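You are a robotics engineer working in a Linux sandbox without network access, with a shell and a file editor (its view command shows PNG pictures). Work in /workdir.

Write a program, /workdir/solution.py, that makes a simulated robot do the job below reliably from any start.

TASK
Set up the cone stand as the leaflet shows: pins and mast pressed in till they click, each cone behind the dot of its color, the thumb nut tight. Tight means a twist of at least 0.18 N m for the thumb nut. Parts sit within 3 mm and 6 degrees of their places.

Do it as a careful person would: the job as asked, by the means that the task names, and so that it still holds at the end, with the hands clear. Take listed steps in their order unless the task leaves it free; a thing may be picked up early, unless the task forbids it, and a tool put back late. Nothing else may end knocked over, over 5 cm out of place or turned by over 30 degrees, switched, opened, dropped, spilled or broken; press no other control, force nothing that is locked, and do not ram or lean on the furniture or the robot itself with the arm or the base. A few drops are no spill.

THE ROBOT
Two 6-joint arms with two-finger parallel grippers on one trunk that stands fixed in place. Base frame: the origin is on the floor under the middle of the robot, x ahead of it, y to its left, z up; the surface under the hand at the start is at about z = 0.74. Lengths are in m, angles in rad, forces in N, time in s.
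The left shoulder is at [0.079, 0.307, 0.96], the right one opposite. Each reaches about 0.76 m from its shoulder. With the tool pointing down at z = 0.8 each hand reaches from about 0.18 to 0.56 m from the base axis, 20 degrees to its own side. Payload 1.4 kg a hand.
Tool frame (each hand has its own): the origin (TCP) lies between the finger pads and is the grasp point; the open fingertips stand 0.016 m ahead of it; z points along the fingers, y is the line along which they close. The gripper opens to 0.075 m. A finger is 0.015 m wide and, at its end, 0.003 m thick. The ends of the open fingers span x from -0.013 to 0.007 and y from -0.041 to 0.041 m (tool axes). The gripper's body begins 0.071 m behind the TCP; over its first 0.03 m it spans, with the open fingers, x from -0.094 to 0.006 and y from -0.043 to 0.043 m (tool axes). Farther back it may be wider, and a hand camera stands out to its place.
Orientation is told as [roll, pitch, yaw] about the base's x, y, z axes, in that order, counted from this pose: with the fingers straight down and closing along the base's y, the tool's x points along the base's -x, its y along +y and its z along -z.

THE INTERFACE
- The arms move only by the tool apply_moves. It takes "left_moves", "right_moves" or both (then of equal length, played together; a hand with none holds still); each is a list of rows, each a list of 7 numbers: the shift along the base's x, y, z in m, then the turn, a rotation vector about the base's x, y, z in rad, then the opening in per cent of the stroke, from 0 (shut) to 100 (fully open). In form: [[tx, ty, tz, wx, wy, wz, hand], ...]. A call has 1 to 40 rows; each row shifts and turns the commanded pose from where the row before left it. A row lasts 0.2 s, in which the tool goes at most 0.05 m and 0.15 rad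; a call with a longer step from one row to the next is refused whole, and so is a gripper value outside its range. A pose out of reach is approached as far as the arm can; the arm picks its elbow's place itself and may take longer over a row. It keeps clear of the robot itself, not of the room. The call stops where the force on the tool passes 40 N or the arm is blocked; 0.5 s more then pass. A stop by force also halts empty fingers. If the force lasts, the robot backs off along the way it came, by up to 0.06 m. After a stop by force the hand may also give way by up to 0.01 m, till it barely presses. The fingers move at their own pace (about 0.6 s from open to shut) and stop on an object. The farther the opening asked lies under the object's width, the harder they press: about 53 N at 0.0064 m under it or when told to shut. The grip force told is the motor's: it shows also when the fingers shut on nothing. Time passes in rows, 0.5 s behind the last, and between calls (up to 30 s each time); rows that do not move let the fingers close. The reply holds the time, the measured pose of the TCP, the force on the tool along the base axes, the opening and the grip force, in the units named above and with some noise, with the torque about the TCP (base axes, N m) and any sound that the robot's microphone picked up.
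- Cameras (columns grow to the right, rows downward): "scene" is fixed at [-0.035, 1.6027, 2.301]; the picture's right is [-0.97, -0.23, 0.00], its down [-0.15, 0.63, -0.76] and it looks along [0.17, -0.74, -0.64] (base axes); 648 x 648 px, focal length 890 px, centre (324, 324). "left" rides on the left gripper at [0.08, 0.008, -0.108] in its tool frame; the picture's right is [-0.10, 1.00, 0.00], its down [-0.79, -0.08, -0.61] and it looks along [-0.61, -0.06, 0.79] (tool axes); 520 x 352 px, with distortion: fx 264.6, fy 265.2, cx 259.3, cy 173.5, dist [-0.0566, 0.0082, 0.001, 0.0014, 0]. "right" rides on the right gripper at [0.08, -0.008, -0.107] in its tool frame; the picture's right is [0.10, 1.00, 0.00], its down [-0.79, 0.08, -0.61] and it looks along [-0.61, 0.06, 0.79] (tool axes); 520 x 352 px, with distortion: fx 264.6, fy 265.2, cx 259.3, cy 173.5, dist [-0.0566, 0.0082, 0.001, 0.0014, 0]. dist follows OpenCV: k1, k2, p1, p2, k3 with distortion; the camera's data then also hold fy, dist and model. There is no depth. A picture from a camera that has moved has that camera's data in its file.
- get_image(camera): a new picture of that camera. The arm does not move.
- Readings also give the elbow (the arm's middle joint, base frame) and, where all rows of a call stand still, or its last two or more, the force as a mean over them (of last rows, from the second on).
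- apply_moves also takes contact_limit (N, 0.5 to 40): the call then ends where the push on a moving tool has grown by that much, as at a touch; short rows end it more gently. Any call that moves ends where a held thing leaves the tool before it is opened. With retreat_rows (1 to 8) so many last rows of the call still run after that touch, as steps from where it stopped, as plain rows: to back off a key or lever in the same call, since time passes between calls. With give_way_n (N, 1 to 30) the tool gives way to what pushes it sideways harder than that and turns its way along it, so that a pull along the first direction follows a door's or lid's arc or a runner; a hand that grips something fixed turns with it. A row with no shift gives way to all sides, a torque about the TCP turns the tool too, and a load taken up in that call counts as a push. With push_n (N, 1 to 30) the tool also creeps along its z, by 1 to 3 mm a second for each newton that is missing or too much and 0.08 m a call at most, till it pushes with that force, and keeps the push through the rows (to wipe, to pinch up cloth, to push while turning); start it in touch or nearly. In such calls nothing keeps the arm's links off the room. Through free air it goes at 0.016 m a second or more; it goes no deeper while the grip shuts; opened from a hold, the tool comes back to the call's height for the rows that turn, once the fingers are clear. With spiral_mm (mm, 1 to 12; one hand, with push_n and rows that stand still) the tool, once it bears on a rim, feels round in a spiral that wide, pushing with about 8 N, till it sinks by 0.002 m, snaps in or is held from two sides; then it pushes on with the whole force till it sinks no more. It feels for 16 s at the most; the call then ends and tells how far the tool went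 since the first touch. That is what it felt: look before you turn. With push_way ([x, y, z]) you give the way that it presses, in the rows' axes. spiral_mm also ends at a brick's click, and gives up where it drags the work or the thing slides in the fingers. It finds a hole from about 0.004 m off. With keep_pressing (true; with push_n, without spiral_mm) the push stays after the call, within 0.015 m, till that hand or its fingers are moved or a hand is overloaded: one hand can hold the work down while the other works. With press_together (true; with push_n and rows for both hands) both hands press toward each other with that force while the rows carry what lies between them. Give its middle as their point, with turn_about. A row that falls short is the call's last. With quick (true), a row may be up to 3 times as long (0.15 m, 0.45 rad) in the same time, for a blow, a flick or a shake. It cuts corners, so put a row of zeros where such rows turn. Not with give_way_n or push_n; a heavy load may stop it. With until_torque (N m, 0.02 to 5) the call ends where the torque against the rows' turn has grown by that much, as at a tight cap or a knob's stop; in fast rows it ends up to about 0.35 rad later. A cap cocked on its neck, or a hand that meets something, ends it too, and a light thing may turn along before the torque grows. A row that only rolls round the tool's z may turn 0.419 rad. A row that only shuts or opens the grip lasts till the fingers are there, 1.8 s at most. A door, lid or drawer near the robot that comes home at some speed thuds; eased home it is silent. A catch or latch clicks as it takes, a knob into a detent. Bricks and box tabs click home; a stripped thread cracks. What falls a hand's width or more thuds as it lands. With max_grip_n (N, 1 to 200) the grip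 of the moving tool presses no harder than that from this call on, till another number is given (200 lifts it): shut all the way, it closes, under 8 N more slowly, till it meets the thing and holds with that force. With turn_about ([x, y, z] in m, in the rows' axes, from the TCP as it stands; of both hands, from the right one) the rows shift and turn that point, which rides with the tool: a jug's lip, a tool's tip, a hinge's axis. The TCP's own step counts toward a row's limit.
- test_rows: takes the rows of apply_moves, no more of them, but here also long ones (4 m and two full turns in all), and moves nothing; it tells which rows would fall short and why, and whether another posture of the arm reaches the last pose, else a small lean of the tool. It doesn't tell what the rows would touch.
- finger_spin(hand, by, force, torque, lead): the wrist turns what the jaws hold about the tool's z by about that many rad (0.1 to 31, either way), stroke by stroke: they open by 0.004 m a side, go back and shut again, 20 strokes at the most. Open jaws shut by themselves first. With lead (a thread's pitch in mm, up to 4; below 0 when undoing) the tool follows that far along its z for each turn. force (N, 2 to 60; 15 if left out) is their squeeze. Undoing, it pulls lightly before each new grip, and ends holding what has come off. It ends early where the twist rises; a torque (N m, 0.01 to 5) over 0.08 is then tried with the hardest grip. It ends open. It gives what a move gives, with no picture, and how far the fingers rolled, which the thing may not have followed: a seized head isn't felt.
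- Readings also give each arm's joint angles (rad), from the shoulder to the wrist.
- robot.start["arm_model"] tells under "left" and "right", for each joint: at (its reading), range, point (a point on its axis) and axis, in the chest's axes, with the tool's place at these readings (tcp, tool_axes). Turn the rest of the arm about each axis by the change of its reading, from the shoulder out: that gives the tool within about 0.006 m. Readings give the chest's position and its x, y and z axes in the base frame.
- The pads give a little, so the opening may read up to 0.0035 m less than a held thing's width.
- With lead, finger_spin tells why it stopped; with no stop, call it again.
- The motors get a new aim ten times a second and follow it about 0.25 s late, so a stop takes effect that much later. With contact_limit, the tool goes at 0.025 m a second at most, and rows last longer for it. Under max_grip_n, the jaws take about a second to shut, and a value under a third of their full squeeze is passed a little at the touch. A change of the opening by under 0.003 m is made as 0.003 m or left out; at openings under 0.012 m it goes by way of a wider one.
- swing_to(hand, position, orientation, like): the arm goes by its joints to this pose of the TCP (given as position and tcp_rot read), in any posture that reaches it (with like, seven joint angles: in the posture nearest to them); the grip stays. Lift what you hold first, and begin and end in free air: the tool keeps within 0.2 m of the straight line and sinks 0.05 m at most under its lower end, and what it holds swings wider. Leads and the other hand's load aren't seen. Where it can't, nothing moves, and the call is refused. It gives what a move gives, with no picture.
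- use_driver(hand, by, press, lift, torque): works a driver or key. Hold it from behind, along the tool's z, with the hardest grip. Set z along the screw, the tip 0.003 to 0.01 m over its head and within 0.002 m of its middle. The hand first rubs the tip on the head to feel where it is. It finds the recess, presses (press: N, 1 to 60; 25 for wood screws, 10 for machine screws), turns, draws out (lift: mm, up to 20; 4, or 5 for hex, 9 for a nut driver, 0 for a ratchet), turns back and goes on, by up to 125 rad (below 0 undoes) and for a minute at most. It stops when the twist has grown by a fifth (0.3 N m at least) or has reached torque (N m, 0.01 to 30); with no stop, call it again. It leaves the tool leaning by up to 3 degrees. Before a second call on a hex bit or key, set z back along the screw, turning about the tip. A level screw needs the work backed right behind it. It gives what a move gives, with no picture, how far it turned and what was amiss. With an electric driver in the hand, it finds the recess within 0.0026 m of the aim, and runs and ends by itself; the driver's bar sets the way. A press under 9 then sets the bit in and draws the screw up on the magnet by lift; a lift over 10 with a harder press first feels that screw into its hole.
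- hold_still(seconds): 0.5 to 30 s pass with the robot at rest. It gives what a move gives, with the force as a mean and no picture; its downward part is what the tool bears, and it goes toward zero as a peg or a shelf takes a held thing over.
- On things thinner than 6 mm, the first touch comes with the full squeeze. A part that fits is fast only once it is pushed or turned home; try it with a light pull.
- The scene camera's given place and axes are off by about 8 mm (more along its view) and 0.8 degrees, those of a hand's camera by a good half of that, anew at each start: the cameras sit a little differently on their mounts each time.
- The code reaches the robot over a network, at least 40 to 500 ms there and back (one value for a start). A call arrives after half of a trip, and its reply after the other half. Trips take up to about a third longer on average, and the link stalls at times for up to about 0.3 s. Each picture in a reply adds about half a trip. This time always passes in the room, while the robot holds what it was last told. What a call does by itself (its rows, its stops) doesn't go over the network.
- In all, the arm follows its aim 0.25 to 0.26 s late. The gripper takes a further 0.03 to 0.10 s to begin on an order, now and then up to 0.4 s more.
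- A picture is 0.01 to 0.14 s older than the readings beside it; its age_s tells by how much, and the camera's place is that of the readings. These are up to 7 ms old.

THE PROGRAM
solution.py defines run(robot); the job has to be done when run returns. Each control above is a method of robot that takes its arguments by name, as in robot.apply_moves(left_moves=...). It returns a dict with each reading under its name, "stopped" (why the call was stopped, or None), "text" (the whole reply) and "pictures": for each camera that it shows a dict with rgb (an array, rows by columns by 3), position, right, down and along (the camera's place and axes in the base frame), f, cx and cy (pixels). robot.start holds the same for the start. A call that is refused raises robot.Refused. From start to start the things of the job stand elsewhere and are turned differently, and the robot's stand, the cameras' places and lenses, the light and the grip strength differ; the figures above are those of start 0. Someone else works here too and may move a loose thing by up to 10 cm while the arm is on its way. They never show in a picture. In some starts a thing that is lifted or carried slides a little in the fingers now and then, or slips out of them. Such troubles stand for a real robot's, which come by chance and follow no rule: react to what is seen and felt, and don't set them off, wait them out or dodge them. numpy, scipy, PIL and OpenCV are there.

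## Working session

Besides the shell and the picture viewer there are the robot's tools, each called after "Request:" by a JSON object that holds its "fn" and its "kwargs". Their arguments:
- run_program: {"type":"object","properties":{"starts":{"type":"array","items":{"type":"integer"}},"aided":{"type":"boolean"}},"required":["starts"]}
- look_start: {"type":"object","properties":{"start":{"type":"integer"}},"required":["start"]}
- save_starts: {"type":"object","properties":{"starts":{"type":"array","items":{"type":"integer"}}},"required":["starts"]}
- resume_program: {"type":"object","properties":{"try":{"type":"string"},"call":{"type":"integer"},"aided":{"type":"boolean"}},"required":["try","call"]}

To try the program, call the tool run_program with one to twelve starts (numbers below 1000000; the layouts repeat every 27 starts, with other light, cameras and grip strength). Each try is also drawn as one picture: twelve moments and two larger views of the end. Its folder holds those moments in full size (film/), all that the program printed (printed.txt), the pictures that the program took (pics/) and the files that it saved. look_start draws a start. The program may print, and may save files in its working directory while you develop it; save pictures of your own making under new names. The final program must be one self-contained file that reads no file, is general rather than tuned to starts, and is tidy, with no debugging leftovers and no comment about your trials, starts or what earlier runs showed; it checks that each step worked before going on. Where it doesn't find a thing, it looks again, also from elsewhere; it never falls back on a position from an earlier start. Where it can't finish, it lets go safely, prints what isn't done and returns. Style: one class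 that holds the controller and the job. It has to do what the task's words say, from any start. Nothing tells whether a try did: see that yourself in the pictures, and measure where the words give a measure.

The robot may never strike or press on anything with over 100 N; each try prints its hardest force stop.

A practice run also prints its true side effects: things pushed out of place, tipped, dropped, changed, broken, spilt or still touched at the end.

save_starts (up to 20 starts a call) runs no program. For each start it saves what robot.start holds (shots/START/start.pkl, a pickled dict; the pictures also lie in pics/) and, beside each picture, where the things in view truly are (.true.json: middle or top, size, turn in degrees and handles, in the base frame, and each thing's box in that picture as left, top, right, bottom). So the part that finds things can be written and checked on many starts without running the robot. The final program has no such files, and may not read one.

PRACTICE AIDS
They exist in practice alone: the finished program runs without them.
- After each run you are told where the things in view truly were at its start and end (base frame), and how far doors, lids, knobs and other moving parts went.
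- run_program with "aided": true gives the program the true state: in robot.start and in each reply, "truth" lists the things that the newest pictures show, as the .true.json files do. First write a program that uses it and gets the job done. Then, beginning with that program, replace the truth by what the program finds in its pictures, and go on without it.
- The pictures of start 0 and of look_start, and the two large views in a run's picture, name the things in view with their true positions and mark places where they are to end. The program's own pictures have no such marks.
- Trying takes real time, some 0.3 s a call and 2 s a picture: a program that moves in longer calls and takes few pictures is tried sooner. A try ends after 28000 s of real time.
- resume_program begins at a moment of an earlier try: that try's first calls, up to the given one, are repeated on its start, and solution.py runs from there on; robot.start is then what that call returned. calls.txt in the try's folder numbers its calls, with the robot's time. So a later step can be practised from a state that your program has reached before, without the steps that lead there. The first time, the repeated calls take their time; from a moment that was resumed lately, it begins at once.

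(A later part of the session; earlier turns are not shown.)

```bash
cd /workdir; cat src/c_parts.py
```

```text
# ------------------------------------------------------------------------------------ parts
# A part's frame lies in the middle of its underside, with z up; the bar runs along its y.

# The stacked convex pieces of each kind: half x, half y, lower and upper radius, low, high (mm).
SHAPES = {'pin': [(0, 0, 4, 4, 0, 12), (0, 0, 6, 6, 12, 79), (0, 0, 6, 4, 79, 82)],
          'mast': [(6, 6, 0, 0, 0, 168), (0, 0, 2.8, 2.8, 168, 190)],
          'holder': [(0, 0, 26.5, 26.5, 0, 3.7), (0, 0, 21.2, 17.6, 3.7, 30)],
          'cone': [(0, 0, 27.3, 20.4, 9, 75), (0, 0, 14.3, 14.3, 75, 86)],
          'bar': [(11, 122, 0, 0, 0, 16)],
          'nut': [(0, 0, 12.9, 12.9, 0, 15)],
          'rack': [(15, 115, 0, 0, 0, 16)],
          'block': [(20, 20, 0, 0, 0, 30)],
          'base': [(66, 146, 0, 0, 0, 21)],
          'socket': [(15, 15, 0, 0, 0, 24)]}
# Circles on a kind's top: y, radius (mm) and shade.
RINGS = {'holder': [(0, 6.7, 1)], 'cone': [(0, 11.9, 1)], 'nut': [(0, 3.4, 1)],
         'bar': [(y, 5, -1) for y in (-108, -36, 36, 108)] + [(0, 3.3, 1)]}
SHADES = {'holder': 1, 'nut': 1}
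SUNK = {('pin', 'rack'): 11.9, ('pin', 'base'): 11.9, ('mast', 'rack'): 30, ('mast', 'base'): 24}
RACK_SEATS = {'pin': [shift(0, y, 0.004) for y in (0.09, 0.03, -0.03, -0.09)], 'mast': [shift(0.08, 0.03)]}


def piece_corners(half_x, half_y, lower, upper, low, high):
    count = 32 if lower else 4
    angles = (np.arange(count) + 0.5) * 2 * math.pi / count
    out = np.c_[np.cos(angles), np.sin(angles)]
    return np.vstack([np.c_[np.sign(out) * (half_x, half_y) + radius * out, np.full(count, z)]
                      for radius, z in ((lower, low), (upper, high))]) * MM


def silhouette(kind):
    """The outline of a kind: the rim of its pieces as seen from an eye, and its rings."""
    pieces = [piece_corners(*piece) for piece in SHAPES[kind]]
    top = SHAPES[kind][-1][-1] * MM

    def outline(eye):
        ahead = unit(UP * top / 2 - eye)
        across = unit(np.cross(ahead, (0.123, 0.456, 0.789)))
        spacing = norm(UP * top / 2 - eye) / 130

        def flat(points):
            return (points - eye) @ np.c_[np.cross(ahead, across), across] / np.maximum(
                (points - eye) @ ahead, 1e-3)[:, None]

        rims = [piece[cv2.convexHull(np.float32(100 * flat(piece)), returnPoints=False)[:, 0]]
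                for piece in pieces]
        rows = []
        for rim in rims:
            edges = np.roll(rim, -1, 0) - rim
            lengths = norm(np.cross(edges, unit(rim - eye)))
            ends = np.cumsum(lengths)
            at = np.arange(spacing / 2, ends[-1], spacing)
            index = np.searchsorted(ends, at)
            points = rim[index] + edges[index] * (1 - (ends[index] - at) / lengths[index])[:, None]
            free = np.minimum(ends[index] - at, at - ends[index] + lengths[index]) > (
                0.5 * spacing * (len(rim) < 9))
            for other in rims:
                if other is not rim:
                    walls = unit(np.cross(other - eye, np.roll(other, -1, 0) - eye))
                    free &= ((points - eye) @ walls.T).max(1) > 0.4 * spacing
            rows.append(np.c_[points, unit(edges[index]), np.full(len(at), SHADES.get(kind, 0))][free])
        if eye[2] - top > 0.3 * norm(eye):
            rows += [arc(np.array([0, y * MM, top]), radius * MM, int(5 * radius * MM / spacing) + 1, shade)
                     for y, radius, shade in RINGS.get(kind, ())]
        return np.vstack(rows)

    return outline


def filling(kind):
    """Balls (x, y, z, radius) that fill a kind."""
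    balls = []
    for half_x, half_y, radius, _, low, high in SHAPES[kind]:
        size = min(half_x + radius, (high - low) / 2, 12)
        inner = piece_corners(max(half_x - size, 0), 0, max(radius - size, 1e-3), 0, 0, 0)[:32:4] / MM
        balls += [(x, y + along, z, size) for x, y, _ in np.unique(inner.round(1) + 0.0, axis=0)
                  for along in np.linspace(-1, 1, 1 + half_y // 10) * max(half_y - size, 0)
                  for z in np.linspace(low + size, high - size, max(1, int((high - low) / size / 1.5)))]
    return np.array(balls) * MM


OUTLINES = {kind: silhouette(kind) for kind in SHAPES}
HULLS = {kind: np.vstack([piece_corners(*piece) for piece in SHAPES[kind]]) for kind in SHAPES}
BALLS = {kind: filling(kind) for kind in SHAPES}


class Part:
    """A thing of the job.  It lies loose, sits in a parent or is held by a hand."""

    def __init__(self, kind, colour=None, parent=None, seat=None):
        self.kind, self.colour, self.done = kind, colour, False
        self.frame, self.last = None, (0.4, 0.0, TABLE)    # no frame: it is lost
        self.parent, self.seat = parent, seat              # seat: its pose in the parent's frame
        self.hand, self.grip = None, None                  # grip: its pose in the tool's frame


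def outline_of(part):
    """A part's outline without what is sunk in its parent."""
    sunk = SUNK.get((part.kind, part.parent and part.parent.kind), -1) * MM
    return lambda eye: (lambda rows: rows[rows[:, 2] >= sunk])(OUTLINES[part.kind](eye))


def balls_at(frame, balls):
    return np.c_[carry(frame, balls[:, :3]), balls[:, 3]]


def blocks_of(part):
    if tilt_of(part.frame) > 40 * DEG:
        return [block(shift(x, y), 0, 0, radius, z - radius, z + radius)
                for x, y, z, radius in balls_at(part.frame, BALLS[part.kind])]
    blocks = []
    for half_x, half_y, radius, _, low, high in np.array(SHAPES[part.kind]) * MM:
        middle = part.frame @ shift(z=(low + high) / 2)
        rise = (high - low) / 2 + abs(middle[2, :2]) @ (half_x + radius, half_y + radius)
        blocks.append(block(middle, half_x, half_y, radius, middle[2, 3] - rise, middle[2, 3] + rise))
    return blocks


# ---------------------------------------------------------------------------------- finding

# Against the base's cream: log of red and of blue over green, tolerance, least and most green.
TINTS = {'dark': (-0.04, 0.12, 0.2, 0.0, 0.42), 'wood': (0.27, -0.12, 0.18, 0.1, 0.62),
         'teal': (-0.75, 0.1, 0.35, 0.2, 1.2), 'yellow': (0.24, -1.15, 0.55, 0.2, 1.0),
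         'green': (-0.67, -0.44, 0.33, 0.15, 0.9), 'red': (1.15, 0.1, 0.6, 0.05, 0.6),
         'blue': (-0.58, 0.6, 0.33, 0.1, 0.7)}
# For each kind: its tint, and the height, half x, half y and radius of its middle section (mm).
SECTIONS = {'holder': ('dark', 14, 0, 0, 20), 'nut': ('dark', 11, 0, 0, 11), 'cone': (None, 35, 0, 0, 22),
            'bar': ('teal', 15, 9, 120, 0), 'rack': ('wood', 16, 13, 113, 0)}
CELL = 0.004
CELLS = np.stack(np.meshgrid(np.arange(0.1, 0.86, CELL), np.arange(-0.76, 0.76, CELL), indexing='ij'), -1)


def tint_mask(shot, tint):
    red, blue, tolerance, least, most = TINTS[tint]
    r, g, b = np.moveaxis((shot.smooth + 1) / shot.hand.cream, 2, 0)
    near = np.hypot(np.log(r / g) - red, np.log(b / g) - blue) < tolerance
    return np.float32(near & (g > least) & (g < most))


def likely_places(views, kind, tint, count):
    """Upright poses, best first, where the views agree on a patch of the tint of the kind's size."""
    height, half_x, half_y, radius = np.array(SECTIONS[kind][1:]) * MM
    points = np.dstack([CELLS, np.full(CELLS.shape[:2], TABLE + height)])
    votes, sights = 0, 0
    for shot, hidden in views:
        pixels = project(shot, points)
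        weight = in_view(shot, pixels, hidden) / norm(points - place_of(shot.camera)) ** 2
        votes, sights = votes + weight * sample(tint_mask(shot, tint), pixels), sights + weight
    share = np.float32(votes / (sights + 0.3))
    size = int((half_y + radius) / CELL) + 6
    x, y = np.mgrid[-size:size + 1, -size:size + 1] * CELL
    yaws, scores = np.arange(-90, 90, 4 if half_y else 180) * DEG, []
    for yaw in yaws:
        out = np.hypot(np.maximum(abs(x * math.cos(yaw) + y * math.sin(yaw)) - half_x, 0),
                       np.maximum(abs(y * math.cos(yaw) - x * math.sin(yaw)) - half_y, 0)) - radius
        inside, around = out <= 0, (out > 2 * CELL) & (out < 5 * CELL)
        scores.append(cv2.filter2D(share, -1, inside / inside.sum() - 0.6 * around / around.sum()))
    best, frames = np.max(scores, 0), []
    while len(frames) < count and best.max() > 0.25:
        i, j = np.unravel_index(best.argmax(), best.shape)
        frames.append(shift(*CELLS[i, j], TABLE + 4 * MM) @ spin(yaws[np.argmax([s[i, j] for s in scores])]))
        best[norm(CELLS - CELLS[i, j]) < 1.5 * (half_x + radius)] = 0
    return frames


def sight_of(shot, hidden, outline, frame):
    """How well an outline at a pose shows in a shot: its visible points times their share."""
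    if carry(inverse(shot.camera), place_of(frame))[2] < 0.02:
        return 0.0
    seen = in_view(shot, trace(shot, frame, outline)[1], hidden)
    return seen.sum() * seen.mean()


def match(view, outline, frames, offsets, doubt):
    """Fits an outline in a (shot, hidden mask) pair, starting at the best of the shifted poses."""
    start = max((best_shift(view[0], frame, outline, offsets, view[1]) for frame in frames),
                key=lambda pair: pair[1])[0]
    fit = fit_outline([view], outline, start, start, doubt, (5, 4, 3, 2, 2))
    fit.camera = view[0].camera
    return fit


def fuse(fits):
    """One pose from fits in several shots, whose cameras are each a little off."""
    fits = sorted(fits, key=lambda fit: -fit.share)
    best, information, pull = fits[0], 0, 0
    for fit in fits:
        if fit.share > 0.7 * best.share and norm(gap(best.frame, fit.frame)[:3]) < 0.02:
            lever = transport(inverse(fit.frame) @ fit.camera)
            weight = np.linalg.inv(4 * fit.doubt + lever @ spread(*[0.002] * 3, *[0.01] * 3) @ lever.T)
            information, pull = information + weight, pull + weight @ gap(best.frame, fit.frame)
    return Record(frame=best.frame @ nudge(np.linalg.solve(information, pull)),
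                  share=np.mean([fit.share for fit in fits[:2]]))


def ground_map(views):
    """For each cell, whether it is bare table and whether it is a tray."""
    points = np.dstack([CELLS, np.full(CELLS.shape[:2], TABLE + 2 * MM)])
    layers = []
    for shot, hidden in views:
        pixels = project(shot, points)
        colour = (sample(shot.smooth, pixels) + 1) / shot.hand.cream
        layers.append(np.ma.array(np.log(colour[..., 0] / colour[..., 2]), mask=~in_view(shot, pixels, hidden)))
    warmth = np.ma.median(np.ma.stack(layers), 0)
    nearest = distance_transform_edt(np.ma.getmaskarray(warmth), return_indices=True)[1]
    warmth = cv2.medianBlur(np.float32(warmth.data[tuple(nearest)]), 5)
    return (warmth > 0.055) & (warmth < 0.22), warmth < -0.14


def on_map(layer, points):
    index = np.clip(np.round((points[:, :2] - CELLS[0, 0]) / CELL), 0, np.array(layer.shape) - 1).astype(int)
    return layer[index[:, 0], index[:, 1]]


def clutter_blocks(known, behind):
    """Blocks along the rims of whatever hides the ground behind a line, such as the leaflet."""
    unknown = cv2.morphologyEx(np.uint8(~known), cv2.MORPH_OPEN, np.ones((9, 9), np.uint8))
    inner = cv2.erode(unknown, np.ones((7, 7), np.uint8))
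    rim = (inner > cv2.erode(inner, np.ones((13, 13), np.uint8))) & (CELLS[..., 0] > behind)
    return [block(shift(x, y), 0, 0, 0.02, TABLE, TABLE + 0.17) for x, y in CELLS[::6, ::6][rim[::6, ::6]]
            if math.hypot(x - 0.06, abs(y) - 0.3) < 0.8]


# ----------------------------------------------------------------------------------- grasps

def grip_spec(height, ahead, width, wide, lift, force, leans, azimuths=range(0, 360, 15), turns=None):
    """How a kind is held.

    The pads' middle lies at a height on it and ahead of the TCP; the fingers open wide, close to
    its width and lift it (all in mm).  The first of the leans is the best.  The hand may face along
    the azimuths in its frame, and it fits its place at the turns (all in degrees).
    """
    return Record(height=height * MM, ahead=ahead * MM, width=width * MM, wide=wide * MM, lift=lift * MM,
                  force=force, leans=leans, azimuths=azimuths, turns=turns or azimuths)


GRIPS = {'pin': grip_spec(62, 0, 11.5, 38, 24, 60, (25, 18, 32, 38, 44, 50)),
         'holder': grip_spec(23.5, 0, 40, 62, 25, 30, (12, 3, 20, 28, 35, 41, 46)),
         'cone': grip_spec(66, 0, 45, 66, 25, 20, (15, 5, 23, 30, 36, 42, 48)),
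         'mast': grip_spec(140, 0, 11.5, 38, 40, 60, (18, 10, 25, 31, 37, 43, 49), range(0, 360, 90)),
         'bar': grip_spec(12, 9, 22, 46, 30, 40, (15, 5, 23, 30, 35, 40, 44), (90, 270), (0, 180)),
         'nut': grip_spec(11.5, 9, 25, 44, 30, 20, (20, 12, 26, 32, 38, 44)),
         'socket': grip_spec(17, 4, 30, 56, 0, 50, (20, 10, 28, 35, 41, 47), (0,))}
HOVER = 0.012
PECKS = np.array([(0, 0), (0, 0), (1, 0), (-1, 0), (0, 1), (0, -1), (1.3, 1.3), (-1.3, -1.3), (1.3, -1.3),
                  (-1.3, 1.3)]) * MM


def between_pads(part, grip):
    """A part's pose in the tool's frame after the closing pads have squared and centred it."""
    height = shift(z=GRIPS[part.kind].height)
    point, up = carry(grip, place_of(height)) * (1, 0, 1), unit(grip[:3, 2] * (1, 0, 1))
    across = unit(np.cross(up, grip[:3, 0]))
    if SHAPES[part.kind][0][0]:
        across = max((0, 1, 0), (0, -1, 0), np.cross(up, (0, 1, 0)), np.cross(up, (0, -1, 0)), key=across.dot)
    return pose(point, np.c_[np.cross(across, up), across, up]) @ inverse(height)


def new_place(parent, seat, entry=0, free=0, lookouts=0, slack=3, colour=None):
    """Where a part goes: a seat in its parent's frame, or in the robot's for no parent.

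    entry is how far above its seat the part first meets its counterpart, and free how far above it
    it stops sliding freely.  The other hand watches from so many lookouts while it is lined up to
    within the slack (all in mm).
    """
    return Record(parent=parent, seat=seat, entry=entry * MM, free=free * MM, lookouts=lookouts,
                  slack=slack * MM, colour=colour)


def place_frame(place):
    return place.seat if place.parent is None else place.parent.frame @ place.seat
```

```bash
cd /workdir; cat src/d_ctl.py
```

```text
# ------------------------------------------------------------------------------- controller

TRUNK = [block(shift(0.085), 0.09, 0.48, 0.0, 0.84, 0.905), block(shift(-0.04), 0, 0, 0.07, 0.9, 1.6)]
ROW_SHIFT, ROW_TURN = 0.04, 0.13
SIGHT = np.array([-math.sin(19 * DEG), 0, math.cos(19 * DEG)])   # past the fingers, tool axes
DITHER = JOINT_SLACK * (1, 1, -1, 1, 1, 1)
# Views from above as the left hand takes them: x, y, yaw and lean (degrees).
HIGH_VIEWS = [(0.37, 0.12, -15, 20), (0.30, 0.05, -80, 6), (0.30, 0.25, -70, 6), (0.30, 0.44, -65, 6),
              (0.40, 0.30, 0, 24), (0.36, 0.47, 15, 16), (0.30, 0.36, 75, 6), (0.30, 0.17, 60, 6)]
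MORE_VIEWS = [(0.28, 0.30, 0, 2), (0.29, 0.10, -30, 3), (0.28, 0.52, 60, 8), (0.42, 0.2, 50, 20),
              (0.42, 0.42, -45, 20), (0.33, 0.0, -10, 14)]
GIVE = 0.35 * MM        # how far the readings sink for each newton that the hand presses with
ORDER = ('pin', 'holder', 'cone', 'mast', 'bar', 'nut')
NEAR_ENOUGH = 0.44      # with the base's middle at this x the arms reach over its mast
PITCH, TIGHT = 1 * MM, 0.26
ATTEMPTS = 6


class ConeStand:
    """Controls both arms and puts the stand together.  A step that fails raises RuntimeError."""

    def __init__(self, robot):
        self.robot = robot
        self.state = np.zeros(33)     # the errors of both arms, then the base's x, y and yaw
        self.doubt = spread(*ARM_ERRORS, *ARM_ERRORS, 1, 1, 1)
        self.hands = [Record(name=name, side=side, span=slice(15 * k, 15 * k + 15), order=100.0,
                             load=None, mount=None, tied=False, cream=None)
                      for k, (name, side) in enumerate((('left', -1), ('right', 1)))]
        self.take_readings(robot.start)
        for hand in self.hands:
            hand.aim = hand.read
            hand.mount = inverse(hand.read) @ self.given_camera(robot.start['pictures'][hand.name])
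        self.colours = None           # of the base's dots from left to right, once it is found
        self.base, self.rack = Part('base'), Part('rack')
        self.socket = Part('socket', parent=self.base, seat=pose(SOCKET * (1, 1, 0) + UP * BASE_TOP))
        self.mast = Part('mast', parent=self.rack, seat=RACK_SEATS['mast'][0])
        self.bar, self.nut = Part('bar'), Part('nut')
        self.parts = [self.base, self.socket, self.rack, Part('block', parent=self.rack, seat=self.mast.seat),
                      *[Part('pin', parent=self.rack, seat=seat) for seat in RACK_SEATS['pin']],
                      self.mast, *[Part('cone', colour) for colour in SPOTS if colour != 'dark'], self.bar,
                      *[Part('holder') for _ in range(4)], self.nut]
        self.ceiling = TABLE + 0.2    # all that is not yet surveyed is taken to be lower than this
        self.bare = self.tray = None  # maps of the ground
        self.clutter = []
        self.clicked = False

    def note(self, *words):
        pass

    # ---- readings and commands

    def take_readings(self, reply):
        for hand in self.hands:
            rotation = Rotation.from_euler('xyz', reply[hand.name + '_tcp_rot']).as_matrix()
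            hand.read = pose(reply[hand.name + '_position'], rotation @ FINGERS_DOWN)
            hand.q = np.delete(reply[hand.name + '_joint angles'], 2)
            hand.opening = reply[hand.name + '_opening']
            hand.force = np.array(reply[hand.name + '_ft_force'])
            hand.torque = np.array(reply[hand.name + '_ft_torque'])

    @staticmethod
    def given_camera(picture):
        axes = np.c_[picture['right'], picture['down'], picture['along']]
        return pose(picture['position'], Rotation.from_matrix(axes).as_matrix())

    def other(self, hand):
        return self.hands[hand is self.hands[0]]

    def tool(self, hand, q=None):
        """The tool's true pose, now or at given joint readings."""
        return true_tool(hand.side, self.state[hand.span], hand.q if q is None else q)

    def joints(self, hand, tool):
        return read_joints(hand.side, self.state[hand.span], tool)

    def joints_for(self, hand, tool):
        q = self.joints(hand, tool)
        if joint_room(q) < 0:
            raise RuntimeError(f'a pose is out of the {hand.name} arm\'s reach')
        return q

    def send(self, hand, path, orders=None, **options):
        """Commands one row for each set of joint angles, and returns the last reply."""
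        for first in range(0, len(path), 40):
            rows, aim = [], hand.aim
            for k, q in enumerate(path[first:first + 40], first):
                goal = forward(hand.side, q)[0]
                hand.order = hand.order if orders is None else orders[k]
                rows.append([*(place_of(goal) - place_of(aim)).tolist(),
                             *turn_of(goal @ inverse(aim)).tolist(), float(hand.order)])
                aim = goal
            reply = self.apply(hand, rows, aim, **options)
            if reply['stopped'] or reply['short']:
                break
        return reply

    def apply(self, hand, rows, aim, **options):
        """Plays rows.  After a stop or a push the robot's aim is taken to be where the tool is."""
        reply = dict(self.robot.apply_moves(**{hand.name + '_moves': rows}, **options))
        self.take_readings(reply)
        reply['short'] = 'out of reach' in reply['text']
        self.clicked |= any(word in row for row in reply['text'].split('\n') if row.startswith('heard')
                            for word in ('snap', 'click'))
        hand.aim = hand.read if reply['stopped'] or reply['short'] or 'push_n' in options else aim
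        return reply

    def stay(self, hand, rows=1, **options):
        return self.apply(hand, [[0.0] * 6 + [float(hand.order)]] * rows, hand.aim, **options)

    def open_to(self, hand, width):
        hand.order = 100 * min(1.0, width / STROKE)
        self.stay(hand)

    def shut(self, hand, force):
        hand.order = 0.0
        self.stay(hand, 3, max_grip_n=force)

    def aimed_joints(self, hand):
        q = backward(hand.side, hand.aim)
        return hand.q if q is None else q

    def leg(self, hand, start, end, pace=1.0):
        """Joint angles, one set a row, along a straight line in joint space."""
        frames = [forward(hand.side, q)[0] for q in np.linspace(start, end, 9)]
        steps = np.array([gap(a, b) for a, b in zip(frames, frames[1:])])
        rows = 8 * max(norm(steps[:, :3]).max() / ROW_SHIFT, norm(steps[:, 3:]).max() / ROW_TURN)
        return list(np.linspace(start, end, int(rows / pace) + 2)[1:])

    @staticmethod
    def dither(q):
        """A fading shake of the command, which frees the joints from their friction."""
        return [q + DITHER * size * (-1) ** k for k, size in enumerate(np.linspace(1.7, 0.5, 10))] + [q]

    def run_path(self, hand, path, settle=False):
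        reply = self.send(hand, path + (self.dither(path[-1]) if settle else []))
        if reply['stopped'] or reply['short']:
            raise RuntimeError(f'the {hand.name} arm was stopped: {reply["stopped"] or "out of reach"}')
        if settle:
            offset = gap(hand.aim, hand.read)
            hand.aim = hand.aim @ nudge(offset * (0.8 if norm(offset[:3]) > 2 * MM else 0.4))

    def straight(self, hand, start, end, step):
        """Joint angles along a straight line of the tool, led ahead by the joints' lag."""
        move, twist = place_of(end) - place_of(start), turn_of(end @ inverse(start))
        count = int(max(norm(move) / step, norm(twist) / (3 * step))) + 1
        path = np.array([self.joints_for(hand, pose(place_of(start) + share * move,
                                                    turn(share * twist) @ start[:3, :3]))
                         for share in np.linspace(0, 1, count + 1)])
        lead = JOINT_SLACK * np.clip((path[1:] - path[0]) / 0.004, -1, 1)
        return list(path[1:] + 0.85 * lead), path[-1]

    def slide(self, hand, goal, step=0.01, settle=False, start=None):
        """Moves the tool straight to a pose in free air."""
        path, end = self.straight(hand, self.tool(hand) if start is None else start, goal, step)
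        self.run_path(hand, path + [end] * settle, settle)

    def adjust(self, hand, goal):
        """Brings the tool exactly to a pose close by."""
        self.run_path(hand, self.leg(hand, self.aimed_joints(hand), self.joints_for(hand, goal), 0.4), True)

    def bring(self, hand, goal, point, tolerance):
        """Moves the tool to a pose and corrects it till a point that rides with it is exact."""
        self.slide(hand, goal, settle=True)
        for _ in range(3):
            if norm(carry(self.tool(hand) @ inverse(goal), point) - point) < tolerance:
                break
            self.adjust(hand, goal)

    def bear(self, hand, goal, part, forces, wiggle=0.0):
        """Presses a held part down with one force a row, by leading the soft joints past a pose."""
        q, point = self.joints_for(hand, goal), carry(goal, place_of(part.grip))
        path = [q + lead_for(hand.side, q, point, -UP * force)
                + wiggle * DITHER * (-1) ** k * (k < len(forces) - 1) for k, force in enumerate(forces)]
        self.send(hand, self.leg(hand, self.aimed_joints(hand), path[0])[:-1] + path)
        self.check_hold(hand)

    # ---- paths

    def part_blocks(self, without=()):
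        """All parts that are known and not held."""
        return [piece for part in self.parts if part.frame is not None and part.hand is None
                and part not in without for piece in blocks_of(part)]

    def blocks(self, without=()):
        return TRUNK + self.clutter + self.part_blocks(without)

    def arm_blocks(self, hand, q):
        """Blocks round an arm, with the room that the robot keeps between its arms."""
        flange, places, _ = forward(hand.side, q)
        limb = [*np.linspace(places[2], places[3], 5), *np.linspace(places[4], carry(flange, (-0.044, 0, -0.08)), 3)]
        balls = np.vstack([self.balls(hand, q)[::2], np.c_[limb, np.full(8, 0.075)]])
        return [block(shift(x, y), 0, 0, radius + 0.01, z - radius, z + radius) for x, y, z, radius in balls]

    def obstacles(self, hand):
        """All that a hand has to keep clear of, the table and the other arm included."""
        other = self.other(hand)
        return np.array(self.blocks() + [floor(self.ceiling)] + self.arm_blocks(other, other.q))

    def balls(self, hand, q, opening=None, load=True):
        """Balls that fill the hand, its load and the forearm; the fingers come first."""
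        errors = self.state[hand.span]
        flange, places, _ = forward(hand.side, q + joint_errors(errors, q))
        own = hand_balls(hand.opening if opening is None else opening)
        if load and hand.load is not None:
            own = np.vstack([own, balls_at(hand.load.grip, BALLS[hand.load.kind])])
        arm = np.c_[np.linspace(places[2], places[3], 5), np.full(5, 0.045)]
        return np.vstack([balls_at(flange @ nudge(errors[9:]), own), arm])

    def route(self, hand, goal):
        """Joint-space corners of a path that keeps clear of all known things."""
        start, blocks = self.aimed_joints(hand), self.obstacles(hand)
        ends = [(self.balls(hand, q), clearance(self.balls(hand, q), blocks)) for q in (start, goal)]

        def travelled(a, b):
            return norm(a[:, :3] - b[:, :3]).max()

        def clear(a, b):
            count = int(travelled(self.balls(hand, a), self.balls(hand, b)) / 0.015) + 2
            for share in sorted(np.linspace(0, 1, count), key=lambda s: abs(s - 0.5)):
                balls = self.balls(hand, a + share * (b - a))
                need = min(0.025, *[room - 0.002 + 0.1 * travelled(balls, end) for end, room in ends])
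                if clearance(balls, blocks) < need:
                    return False
            return True

        def ways_out(q):
            tool = self.tool(hand, q)
            outward = unit((place_of(tool) - shoulder(hand.side)) * (1, 1, 0))
            corners = [self.joints(hand, pose(place_of(tool) + up * UP - back * outward,
                                              turn(lean * np.cross(outward, UP)) @ tool[:3, :3]))
                       for up in (0.04, 0.09, 0.15, 0.22) for back in (-0.06, 0.0, 0.05, 0.12)
                       for lean in (0.0, 0.4)]
            return [q] + [c for c in corners if joint_room(c) > 0.03 and clear(q, c)]

        if clear(start, goal):
            return [goal]
        pairs = [(a, b) for ups in [ways_out(goal)] for a in ways_out(start) for b in ups]
        for a, b in sorted(pairs, key=lambda p: norm(p[0] - start) + norm(p[1] - p[0]) + norm(goal - p[1])):
            if clear(a, b):
                return [q for q in (a, b) if q is not start and q is not goal] + [goal]
        raise RuntimeError(f'no clear path for the {hand.name} arm')

    def travel(self, hand, goal, settle=False):
        corners = [self.aimed_joints(hand)] + self.route(hand, self.joints_for(hand, goal))
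        path = []
        for a, b in zip(corners, corners[1:]):
            path += self.leg(hand, a, b, 0.8 if hand.load else 1.0) + [b]
        self.run_path(hand, path, settle)

    def park(self, hand):
        rest = hand_pose((0.24, -0.45 * hand.side, 1.03), -0.6 * hand.side, 20 * DEG)
        if norm(place_of(self.tool(hand)) - place_of(rest)) > 0.04:
            self.travel(hand, rest)

    # ---- cameras and calibration

    def look(self, hand):
        """A picture of a hand's camera, with the grippers marked as hiding what is behind them."""
        picture = self.robot.get_image(camera=hand.name)['pictures'][hand.name]
        shot = make_shot(picture, self.tool(hand) @ hand.mount)
        other = self.other(hand)
        shot.hand, shot.q, shot.opening, shot.other = hand, hand.q, hand.opening, (other, other.q, other.opening)
        self.mark_gripper(shot)
        return shot

    def mark_gripper(self, shot):
        shot.camera = self.tool(shot.hand, shot.q) @ shot.hand.mount
        shot.hidden[:] = 0
        for hand, q, opening in ((shot.hand, shot.q, shot.opening), shot.other):
            for piece in gripper_pieces(opening):
                corners = carry(self.tool(hand, q), piece)
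                if hand is shot.hand or carry(inverse(shot.camera), corners)[:, 2].min() > 0.03:
                    cover(shot.hidden, shot, corners)

    def tie_camera(self, shot):
        """Finds the open fingers in a picture and so the camera's place on the hand."""
        hand, outline = shot.hand, finger_outline(shot.hand.side)
        nothing = np.zeros_like(shot.hidden)
        start, _ = best_shift(shot, self.tool(hand, shot.q), outline, grid(MM, 0.015, 0.015, 0.015), nothing)
        fit = fit_outline([(shot, nothing)], outline, start, start, spread(*[0.005] * 3, *[0.006] * 3))
        if fit.share > 0.7:
            hand.mount, hand.tied = inverse(fit.frame) @ shot.camera, True
            self.mark_gripper(shot)

    def put(self, part, frame):
        """Notes where a part is, and with it all that sits in it."""
        part.frame = frame
        if frame is not None:
            part.last = place_of(frame)
        for child in self.parts:
            if child.parent is part:
                self.put(child, None if frame is None else frame @ child.seat)

    def forget(self, part):
        """Notes that a loose part's place is no longer known."""
        if not part.done and part is not self.socket:
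            self.put(part, part.frame)
            self.put(part.parent if part.parent is self.rack else part, None)

    def masked(self, shot, subject=None):
        """The shot's mask with the known parts added that may hide the subject (None: any)."""
        hidden, eye = shot.hidden.copy(), place_of(shot.camera)
        for part in self.parts:
            if part.frame is None or part in (subject, self.base, self.socket):
                continue
            frame = self.tool(part.hand) @ part.grip if part.hand else part.frame
            corners = carry(frame, HULLS[part.kind])
            if subject is not None and not part.hand and part.parent is not subject and (
                    corners[:, 2].max() < subject.frame[2, 3] + 0.008 or part is subject.parent
                    or norm(frame[:2, 3] - eye[:2]) > norm(subject.frame[:2, 3] - eye[:2]) - 0.01):
                continue
            if carry(inverse(shot.camera), corners)[:, 2].min() > 0.01:
                cover(hidden, shot, corners, 3)
        return hidden

    def see_base(self, shot):
        """The base's pose as this picture shows it, or None.  It also improves the calibration."""
        views, fit = [(shot, self.masked(shot))], None
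        if self.colours:
            start, _ = best_shift(shot, self.base.frame, base_outline, grid(MM, 0.008, 0.008, 0), views[0][1])
            fit = fit_outline(views, base_outline, start, start, spread(0.004, 0.004, 0.002, 0.006, 0.006, 0.02))
        if fit is None or fit.share < 0.75 or fit.hits < 60:
            found = find_base(shot, self.colours)
            if found is None:
                return None
            if self.colours is None:
                self.state[30:] = *found.frame[:2, 3], heading(found.frame)
            fit = fit_outline(views, base_outline, found.frame, found.frame, spread(*[0.008] * 3, *[0.03] * 3))
            if fit.share < 0.65 or fit.hits < 60:
                return None
            self.colours = found.colours
        seen = inverse(shot.camera) @ fit.frame
        self.learn(shot, seen, fit.doubt)
        self.mark_gripper(shot)
        pixels = project(shot, carry(shot.camera @ seen, PLAIN))
        plain = in_view(shot, pixels, views[0][1])
        if plain.sum() > 8:
            cream = np.median(sample(shot.smooth, pixels)[plain], 0)
            shot.hand.cream = cream if shot.hand.cream is None else 0.8 * shot.hand.cream + 0.2 * cream
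        return shot.camera @ seen

    def learn(self, shot, seen, noise):
        """Kalman update of the arm's errors and the base's place from one sight of the base."""
        hand = shot.hand

        def miss(state):
            camera = true_tool(hand.side, state[hand.span], shot.q) @ hand.mount
            return gap(seen, inverse(camera) @ shift(*state[30:32], TABLE) @ spin(state[32]))

        lever = transport(inverse(hand.mount @ seen))
        noise = 3 * noise + lever @ spread(*[0.7 * MM] * 3, *[0.003] * 3) @ lever.T
        for drift in (0.1 * MM, 0.05):
            doubt = self.doubt + spread(*[0] * 30, drift, drift, 5 * drift)
            state = self.state
            for _ in range(3):
                off = miss(state)
                slopes = np.array([miss(state + 1e-5 * axis) - off for axis in np.eye(33)]).T / 1e-5
                surprise = off + slopes @ (self.state - state)
                weight = np.linalg.inv(slopes @ doubt @ slopes.T + noise)
                gain = doubt @ slopes.T @ weight
                state = self.state - gain @ surprise
            if surprise @ weight @ surprise < 25:
                self.state, self.doubt = state, doubt - gain @ slopes @ doubt
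                break
        self.put(self.base, shift(*self.state[30:32], TABLE) @ spin(self.state[32]))

    def view_poses(self, hand, target, distances, leans, turns, room=0.025, keep_out=()):
        """Clear and reachable tool poses whose camera sees the target past the fingers."""
        blocks, away = np.array([*self.obstacles(hand), *keep_out]), target - shoulder(hand.side)
        for distance in distances:
            for lean in leans:
                for angle in turns:
                    tool = hand_pose(target, math.atan2(away[1], away[0]) + angle * DEG, lean * DEG)
                    tool = tool @ pose(-place_of(hand.mount) - distance * SIGHT)
                    q = self.joints(hand, tool)
                    if joint_room(q) > 0.06 and clearance(self.balls(hand, q, STROKE), blocks) > room:
                        yield tool

    def high_view(self, hand, x, y, yaw, lean):
        """A picture from above everything; y and yaw are given as for the left hand."""
        self.travel(hand, hand_pose((x, -hand.side * y, 1.0), -hand.side * yaw * DEG, lean * DEG))
        return self.look(hand)

    def seek_base(self, hand):
        """Looks for the base from above; at first this also ties the camera to the open fingers."""
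        self.park(self.other(hand))
        for view in ((0.34, 0.1, -20, 12), (0.28, 0.1, -20, 2), (0.37, 0.1, -20, 24), (0.35, 0.0, -20, 16),
                     (0.27, 0.0, -10, 8), (0.3, 0.2, -45, 10)):
            shot = self.high_view(hand, *view)
            if not hand.tied:
                self.tie_camera(shot)
            if hand.tied and self.see_base(shot) is not None:
                return
        raise RuntimeError(f'the {hand.name} camera does not find the base')

    def calibrate(self, hand, distances, count):
        """Looks at the base from several sides, and returns the shots."""
        views = [(tool, self.joints(hand, tool)) for tool in self.view_poses(
            hand, carry(self.base.frame, (-0.01, 0, BASE_TOP)), distances, (-5, 8, 20, 32), range(-60, 61, 20))]
        shots, used = [], []
        while views and len(shots) < count and len(used) < 2 * count:
            used.append(hand.q)
            self.travel(hand, max(views, key=lambda view: norm(np.array(used) - view[1]).min())[0])
            shot = self.look(hand)
            if self.see_base(shot) is not None:
                shots.append(shot)
        return shots
```

```bash
cd /workdir; cat src/e_see.py src/f_plan.py
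```

```text
    # ---- finding the parts

    def survey(self):
        """Calibrates both arms, maps the ground and finds all parts."""
        for hand in self.hands:
            self.slide(hand, shift(z=1.01 - self.tool(hand)[2, 3]) @ self.tool(hand), 0.03)
        shots = []
        for hand in self.hands:
            self.seek_base(hand)
            shots += self.calibrate(hand, (0.36, 0.42, 0.48), 3)
            for view in HIGH_VIEWS:
                shots.append(self.high_view(hand, *view))
                self.see_base(shots[-1])
        self.study(shots)
        self.find_lost()
        self.ceiling = TRAY
        for hand in self.hands[::-1]:
            self.park(self.other(hand))
            self.calibrate(hand, (0.2, 0.25), 3)

    def study(self, shots):
        for shot in shots:
            self.mark_gripper(shot)
        for part in self.lost():
            self.identify(part, shots)
        self.bare, self.tray = ground_map([(shot, self.masked(shot)) for shot in shots])
        self.clutter = clutter_blocks(self.bare | self.tray, self.base.frame[0, 3] + 0.12)

    def lost(self):
        return [part for part in self.parts if part.frame is None and part.parent is None]

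    def find_lost(self):
        """Looks from above for the parts whose places are not known, nearest views first."""
        if not self.lost():
            return
        near, shots = self.lost()[0].last, []

        def distance(hand, view):
            x, y, yaw, lean = view
            ahead = 0.35 * math.tan((lean + 19) * DEG) - 0.1
            return math.hypot(x + ahead * math.cos(yaw * DEG) - near[0],
                              y + ahead * math.sin(yaw * DEG) + hand.side * near[1])

        for hand, view in sorted(itertools.product(self.hands, HIGH_VIEWS + MORE_VIEWS),
                                 key=lambda pair: distance(*pair))[:16]:
            self.park(self.other(hand))
            shots.append(self.high_view(hand, *view))
            if len(shots) % 2 == 0:
                for part in self.lost():
                    self.identify(part, shots[-6:])
                if not self.lost():
                    return
        raise RuntimeError(f'the {self.lost()[0].kind} is not found')

    def identify(self, part, shots):
        """Searches the whole table in some shots for a lost part."""
        views, best, last = [(shot, self.masked(shot)) for shot in shots], None, part.last
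        for frame in likely_places(views, part.kind, part.colour or SECTIONS[part.kind][0], 4):
            part.frame = frame
            fit = self.fit_resting(part, shots, 0.012)
            if fit is not None and (best is None or fit.share > best.share):
                best = fit
                if fit.share > 0.75:
                    break
        part.frame, part.last = None, last
        if best is not None and best.share > 0.5:
            self.put(part, best.frame)

    def fit_resting(self, part, shots, reach):
        """Fits a part that is not held in its three best shots; None if none shows enough of it."""
        outline = outline_of(part)
        views = [(shot, self.masked(shot, part)) for shot in shots]
        sights = [sight_of(*view, outline, part.frame) for view in views]
        views = [views[k] for k in np.argsort(sights)[-3:] if sights[k] > max(12, 0.3 * max(sights))]
        if not views:
            return None
        tilt = 0.15 if part.parent is None and part.kind in ('holder', 'bar', 'nut') else 0.015
        middle = shift(z=SHAPES[part.kind][-1][-1] * MM / 2)
        starts = [part.frame @ middle @ pose(rotation=turn((0, roll, 0))) @ inverse(middle)
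                  for roll in ((0, -0.4, 0.4) if part.kind == 'bar' and part.parent is None else (0,))]
        offsets = grid(max(0.7 * MM, reach / 10), reach, reach, 0)
        doubt = spread(0.005, 0.005, 0.003, tilt, tilt, 0.06)
        return max((fuse([match(view, outline, [start], offsets, doubt) for view in views]) for start in starts),
                   key=lambda fit: fit.share)

    def relocate(self, part, shot, reach):
        """Refits a part near where it was, and tells whether it is there."""
        fit = self.fit_resting(part, [shot], reach)
        if fit is None or fit.share < 0.45:
            return False
        if part.parent is self.rack:
            part.seat = inverse(part.parent.frame) @ fit.frame
        self.put(part, fit.frame)
        return True

    def check_surroundings(self, shot):
        """Raises if a loose part that should show in a shot has been moved."""
        moved = []
        for part in self.parts:
            if part.kind not in SECTIONS or part.frame is None or part.parent or part.hand:
                continue
            if not 0.03 < carry(inverse(shot.camera), place_of(part.frame))[2] < 0.35:
                continue
            _, pixels, normals, _ = trace(shot, part.frame, outline_of(part))
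            pixels = pixels - 5 * normals
            seen = in_view(shot, pixels, self.masked(shot, part))
            if seen.sum() > 25 and seen.mean() > 0.4:
                tinted = sample(tint_mask(shot, part.colour or SECTIONS[part.kind][0]), pixels)[seen].mean()
                if tinted < 0.35 and not self.relocate(part, shot, 0.012):
                    moved.append(part)
        for part in moved:
            self.forget(part)
        if moved:
            raise RuntimeError(f'the {moved[0].kind} has been moved')

    # ---- measuring a held part

    def fit_held(self, part, shot):
        """Fits a part in its own hand's shot; it may have slid or turned between the fingers."""
        tool, outline = shot.camera @ inverse(part.hand.mount), OUTLINES[part.kind]
        part.frame = tool @ part.grip
        views, lever = [(shot, shot.hidden)], transport(inverse(part.grip))
        roll = 0.01 if part.kind in ('pin', 'mast') else 0.04
        doubt = lever @ spread(0.002, 0.001, 0.003, roll, 0.05, roll) @ lever.T
        fit = fit_outline(views, outline, part.frame, part.frame, doubt, (6, 4, 3, 2, 2))
        if fit.share < 0.75:
            frames = [tool @ pose(rotation=turn((0, angle * DEG, 0))) @ part.grip for angle in range(-24, 25, 4)]
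            wide = match(views[0], outline, frames, grid(1.5 * MM, 0.003, 0.003, 0.018), doubt)
            fit = wide if wide.share > fit.share + 0.1 else fit
        return fit

    def anchor(self, shots, reference):
        """Shifts each shot's camera so that the reference shows just where it is believed to be."""
        sights = [(self.see_base(shot), shot.camera) for shot in shots]
        for shot in shots:
            self.mark_gripper(shot)
        if reference is not self.base:
            fit = self.fit_resting(reference, shots, 0.005)
            if fit is not None and fit.share > 0.5:
                reference.seat = inverse(reference.parent.frame) @ fit.frame
                self.put(reference, fit.frame)
            fits = [fit_outline([(shot, self.masked(shot, reference))], outline_of(reference), reference.frame,
                                reference.frame, spread(*[0.002] * 3, *[0.005] * 3)) for shot in shots]
            sights = [(fit.frame if fit.share > 0.5 and fit.hits > 30 else None, shot.camera)
                      for fit, shot in zip(fits, shots)]
        for shot, (seen, camera) in zip(shots, sights):
            shot.anchored = seen is not None
            if shot.anchored:
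                shot.camera = reference.frame @ inverse(seen) @ camera

    def measure(self, part, reference, lookouts):
        """Measures a held part against a reference, with its own camera and the other from lookouts."""
        hand, witness, shots = part.hand, self.other(part.hand), []
        for lookout in sorted(lookouts, key=lambda tool: norm(gap(self.tool(witness), tool))):
            if norm(gap(self.tool(witness), lookout)[:3]) > 0.02:
                self.travel(witness, lookout)
            shots.append(self.look(witness))
        self.check_hold(hand)
        own = self.look(hand)
        own.anchored = False
        if reference in (self.base, self.mast, self.bar):
            self.anchor(shots + [own], reference)
            if not any(shot.anchored for shot in shots + [own]):
                raise RuntimeError(f'the {reference.kind} does not show where it was')
        fit = self.fit_held(part, own)
        if fit.share < 0.4:
            raise RuntimeError(f'the {part.kind} does not show in the fingers')
        part.frame = fit.frame
        views = [(shot, self.masked(shot, part)) for shot in shots if shot.anchored]
        if views:
            slack = 0.7 * MM if own.anchored else 2 * MM
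            doubt = 3 * fit.doubt + spread(*[slack] * 3, *[0.004] * 3)
            joint = fit_outline(views, OUTLINES[part.kind], fit.frame, fit.frame, doubt, (6, 4, 3, 2, 2))
            part.frame = joint.frame if joint.share > 0.35 else fit.frame
        self.note('measure', part.kind, [int(s.anchored) for s in shots + [own]], f'own {fit.share:.2f}/{fit.hits}',
                  views and f'joint {joint.share:.2f}/{joint.hits} d {(place_of(joint.frame) - place_of(fit.frame)) * 1000}',
                  'grip', gap(part.grip, inverse(self.tool(hand)) @ part.frame) * ((1000,) * 3 + (57,) * 3))
        part.grip = inverse(self.tool(hand)) @ part.frame

    def lookouts(self, part, place, seated):
        """Poses for the other hand from which its camera sees a held part meet its place."""
        if not place.lookouts:
            return []
        hand, witness = part.hand, self.other(part.hand)
        target = carry(place_frame(place), UP * place.entry)
        hover = self.joints_for(hand, shift(z=place.entry + 3 * MM) @ seated)
        arm = [piece for tool in (self.tool(hand, hover), seated, seated @ shift(z=-0.05))
               for piece in self.arm_blocks(hand, self.joints_for(hand, tool))]
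        blocks = self.part_blocks([self.base, self.socket, place.parent])
        balls, options = self.balls(hand, hover, load=False), []
        for tool in self.view_poses(witness, target, (0.2, 0.24, 0.29), (12, 25, 38, 52), range(-90, 91, 15), 0.035, arm):
            way = place_of(tool @ witness.mount) - target
            ray = np.c_[target + np.linspace(0.08, 0.8, 24)[:, None] * way, np.zeros(24)]
            if min(clearance(ray, blocks), (norm(ray[:, None, :3] - balls[:, :3]) - balls[:, 3]).min()) > 0.004:
                options.append((tool, unit(way), norm(way)))
        own = [unit(carry(self.tool(hand, hover), place_of(hand.mount)) - target)] * (place.lookouts == 1)
        best = max(itertools.combinations(options, min(place.lookouts, len(options))), key=lambda chosen: (
            min([0.8] + [norm(np.cross(a, b)) for a, b in itertools.combinations(own + [o[1] for o in chosen], 2)])
            - sum(option[2] + 0.3 * option[1][2] for option in chosen)))
        return [option[0] for option in best]

    # ---- planning a grasp

    def grasp_pose(self, part, way):
        """The tool's pose for taking a part.

        A way gives the hand's azimuth in the part's frame, its lean, its roll, and the share of the
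        part's tilt that it follows.
        """
        spec, tipped = GRIPS[part.kind], np.cross(UP, part.frame[:3, 2])
        level = turn(-unit(tipped) * tilt_of(part.frame) * (1 - way.follow * (tilt_of(part.frame) > 5 * DEG)))
        frame = pose(carry(part.frame, UP * spec.height), level @ part.frame[:3, :3])
        tool = (frame @ spin(way.azimuth) @ pose(rotation=turn((way.roll, 0, 0)))
                @ hand_pose((0, 0, 0), 0, way.lean) @ shift(z=-spec.ahead))
        tips = balls_at(tool, hand_balls(spec.wide)[:FINGER_BALLS])
        return pose(frame[:3, 2] * max(0.0, TABLE + 2 * MM - (tips[:, 2] - tips[:, 3]).min())) @ tool

    def ease(self, hand, tools, opening, others, own, least=0.15):
        """Up to 1: how much room the joints and the hand have at all of some poses; 0 if too little.

        Only the gripper's body has to keep clear of the blocks called own.
        """
        poses = []
        for tool in tools:
            poses.append(self.joints(hand, tool))
            if joint_room(poses[-1]) < 0.25 * least:
                return 0.0
        worst = 1.0
        for q in poses:
            balls = self.balls(hand, q, opening, False)
            worst = min(worst, joint_room(q) / 0.2, clearance(balls, others) / 0.015,
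                        clearance(balls[FINGER_BALLS:], own) / 0.015)
            if worst < least:
                return 0.0
        return worst * (1 - 0.04 * abs(poses[0][5]) - 0.1 * abs(poses[0][4] - math.pi / 2))

    def surroundings(self, part, place=None):
        """The blocks of other things, and those of a part and of what it sits in or goes into."""
        parent = part.parent if place is None else place.parent
        spot = (part.frame if place is None else place_frame(place))[:2, 3]
        near = [p for p in self.parts if p is part or p.frame is not None and parent is not None and (
            p is self.base is parent or p.kind != 'rack' and norm(p.frame[:2, 3] - spot) < 0.01)]
        own = [piece for p in near if p is not part or place is None for piece in blocks_of(p)]
        return np.array(self.blocks(near)), np.array([floor(TRAY - 0.004)] + own)

    def taking(self, hand, part, way, others, own, least=0.15):
        spec, tool = GRIPS[part.kind], self.grasp_pose(part, way)
        tools = [tool, shift(z=spec.lift) @ tool, tool @ shift(z=-0.045), tool @ shift(z=-0.09)]
        return self.ease(hand, tools, spec.wide, others, own, least)

    def takings(self, part):
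        """For each hand's name and lean: the ease of the best way to take a part, and that way."""
        spec, blocks, found = GRIPS[part.kind], self.surroundings(part), {}
        fits = [(1, 0)] + [(0.5, 0), (0, 0)] * (tilt_of(part.frame) > 5 * DEG)
        fits += [(1, roll) for roll in (-9, 9, -17, 17) if part.parent is None]
        for hand, lean in itertools.product(self.hands, spec.leans):
            best = 0.0, None
            for follow, roll in fits:
                worth = 1 - (abs(roll) + (1 - follow) * tilt_of(part.frame) / DEG) / 30
                for azimuth in spec.azimuths if worth > best[0] else ():
                    way = Record(azimuth=azimuth * DEG, lean=lean * DEG, follow=follow, roll=roll * DEG)
                    best = max(best, (worth * self.taking(hand, part, way, *blocks), way), key=lambda pair: pair[0])
            found[hand.name, lean] = best
        return found

    def settings(self, hand, part, grip, place):
        """The ease of setting a part down at a place, for each turn about the place's z."""
        spec, blocks, eases = GRIPS[part.kind], self.surroundings(part, place), {}
        for angle in spec.turns:
            tool = place_frame(place) @ spin(angle * DEG) @ inverse(grip)
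            tools = [tool, shift(z=place.entry + HOVER) @ tool, tool @ shift(z=-0.05)]
            eases[angle] = self.ease(hand, tools, spec.width + 0.014, *blocks)
        return eases

    @staticmethod
    def widest_stroke(eases):
        """The longest run of turns (degrees, lowest and highest) that are all easy."""
        runs = [list(run) for easy, run in itertools.groupby(range(-360, 360, 15), lambda a: eases[a % 360] > 0.35)
                if easy]
        longest = max(runs, key=len, default=[0])
        return longest[0], longest[-1]

    def leavings(self, part, place):
        """For each hand's name and lean: the ease of the best way to set a part down at a place."""
        spec, found = GRIPS[part.kind], {}
        for hand, lean in itertools.product(self.hands, spec.leans):
            tool = hand_pose(UP * spec.height, spec.azimuths[0] * DEG, lean * DEG) @ shift(z=-spec.ahead)
            eases = self.settings(hand, part, inverse(tool), place)
            if part is self.nut and place.parent:
                low, high = self.widest_stroke(eases)
                found[hand.name, lean] = min(1.0, (high - low) / 165) * (high - low >= 30)
            else:
                found[hand.name, lean] = max(eases.values())
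        return found

    def pair_up(self, part, place, takings, leavings):
        """The best plan that takes a part to a place; its ease is 0 if there is none."""
        def ease(key):
            return min(takings[key][0], leavings[key]) * (1 - 0.012 * abs(key[1] - GRIPS[part.kind].leans[0]))

        key = max(takings, key=ease)
        return Record(part=part, place=place, hand=self.hands[key[0] == 'right'], way=takings[key][1], ease=ease(key))

    def next_plan(self, parts, places):
        """Shares places out among parts and chooses what to do first: far places before near ones."""
        takings = [self.takings(part) for part in parts]
        leavings = [self.leavings(parts[0], place) for place in places]
        table = [[self.pair_up(part, place, taking, leaving) for place, leaving in zip(places, leavings)]
                 for part, taking in zip(parts, takings)]
        choices = [[row[k] for row, k in zip(table, order)] for order in itertools.permutations(range(len(places)))]
        plans = max((plans for plans in choices if all(p.part.colour == p.place.colour for p in plans)),
                    key=lambda plans: sum(math.log(plan.ease + 0.01) for plan in plans))
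        return max(plans, key=lambda plan: (
            min(plan.ease, 0.4), round(norm(place_of(place_frame(plan.place)) - shoulder(plan.hand.side)), 2),
            plan.ease))

    def spare_places(self, part, keep_out=()):
        """Places on free, level ground where a part can be set down, the best first."""
        half_x, half_y, radius = np.array(SHAPES[part.kind][0][:3]) * MM
        reach = [int(size / CELL) * 2 + 1 for size in (half_x + radius + 0.008, 0.8 * half_y + radius + 0.008)]
        blocks, spots = np.array(self.clutter + self.part_blocks([part]) + list(keep_out)), []
        for ground, height in ((self.bare, TABLE), (self.tray, TRAY)):
            level = cv2.erode(np.uint8(ground), np.ones(reach, np.uint8))[::3, ::3] > 0
            for x, y in CELLS[::3, ::3][level]:
                away = math.hypot(x - 0.06, abs(y) - 0.3)
                if 0.24 < away < 0.55:
                    room = clearance(balls_at(shift(x, y, height), BALLS[part.kind]), blocks)
                    if room > 0.012:
                        spots.append((abs(away - 0.36) + 0.25 * abs(y) + 0.2 * norm(part.frame[:2, 3] - (x, y))
                                      - 4 * min(room, 0.045), x, y, height))
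        chosen = []
        for _, *spot in sorted(spots):
            if len(chosen) < 20 and all(norm(np.subtract(spot, other)) > 0.045 for other in chosen):
                chosen.append(spot)
        return [new_place(None, shift(*spot)) for spot in chosen]

    def spare_place(self, part):
        """Where a held part can be put for now: a free hole of the rack, or the ground."""
        if part.kind in RACK_SEATS:
            taken = [other.seat for other in self.parts if other.parent is self.rack and other.kind == part.kind]
            places = [new_place(self.rack, seat, SUNK[part.kind, 'rack'], 2, 0, 1.0) for seat in RACK_SEATS[part.kind]
                      if all(norm(place_of(seat) - place_of(other)) > 0.02 for other in taken)]
        else:
            places = self.spare_places(part)
        for place in places:
            if max(self.settings(part.hand, part, part.grip, place).values()) > 0:
                return place
        raise RuntimeError(f'there is no place to put the {part.kind} down')

    def spare_plan(self, part, places, keep_out=()):
        """A plan that sets a part down on the ground, from where it can reach one of its places."""
        takings, onward = self.takings(part), [self.leavings(part, place) for place in places]
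        origin, best = part.frame, None
        for place in self.spare_places(part, keep_out) if part.kind not in RACK_SEATS else ():
            plan = self.pair_up(part, place, takings, self.leavings(part, place))
            if plan.ease > (best.ease if best else 0) and places:
                part.frame = place.seat
                again = self.takings(part)
                plan.ease = min(plan.ease, max(self.pair_up(part, None, again, leaving).ease for leaving in onward))
                part.frame = origin
            if best is None or plan.ease > best.ease:
                best = plan
            if best.ease > 0.55:
                break
        if best is None or best.ease == 0:
            raise RuntimeError(f'there is no way to move the {part.kind}')
        return best
```

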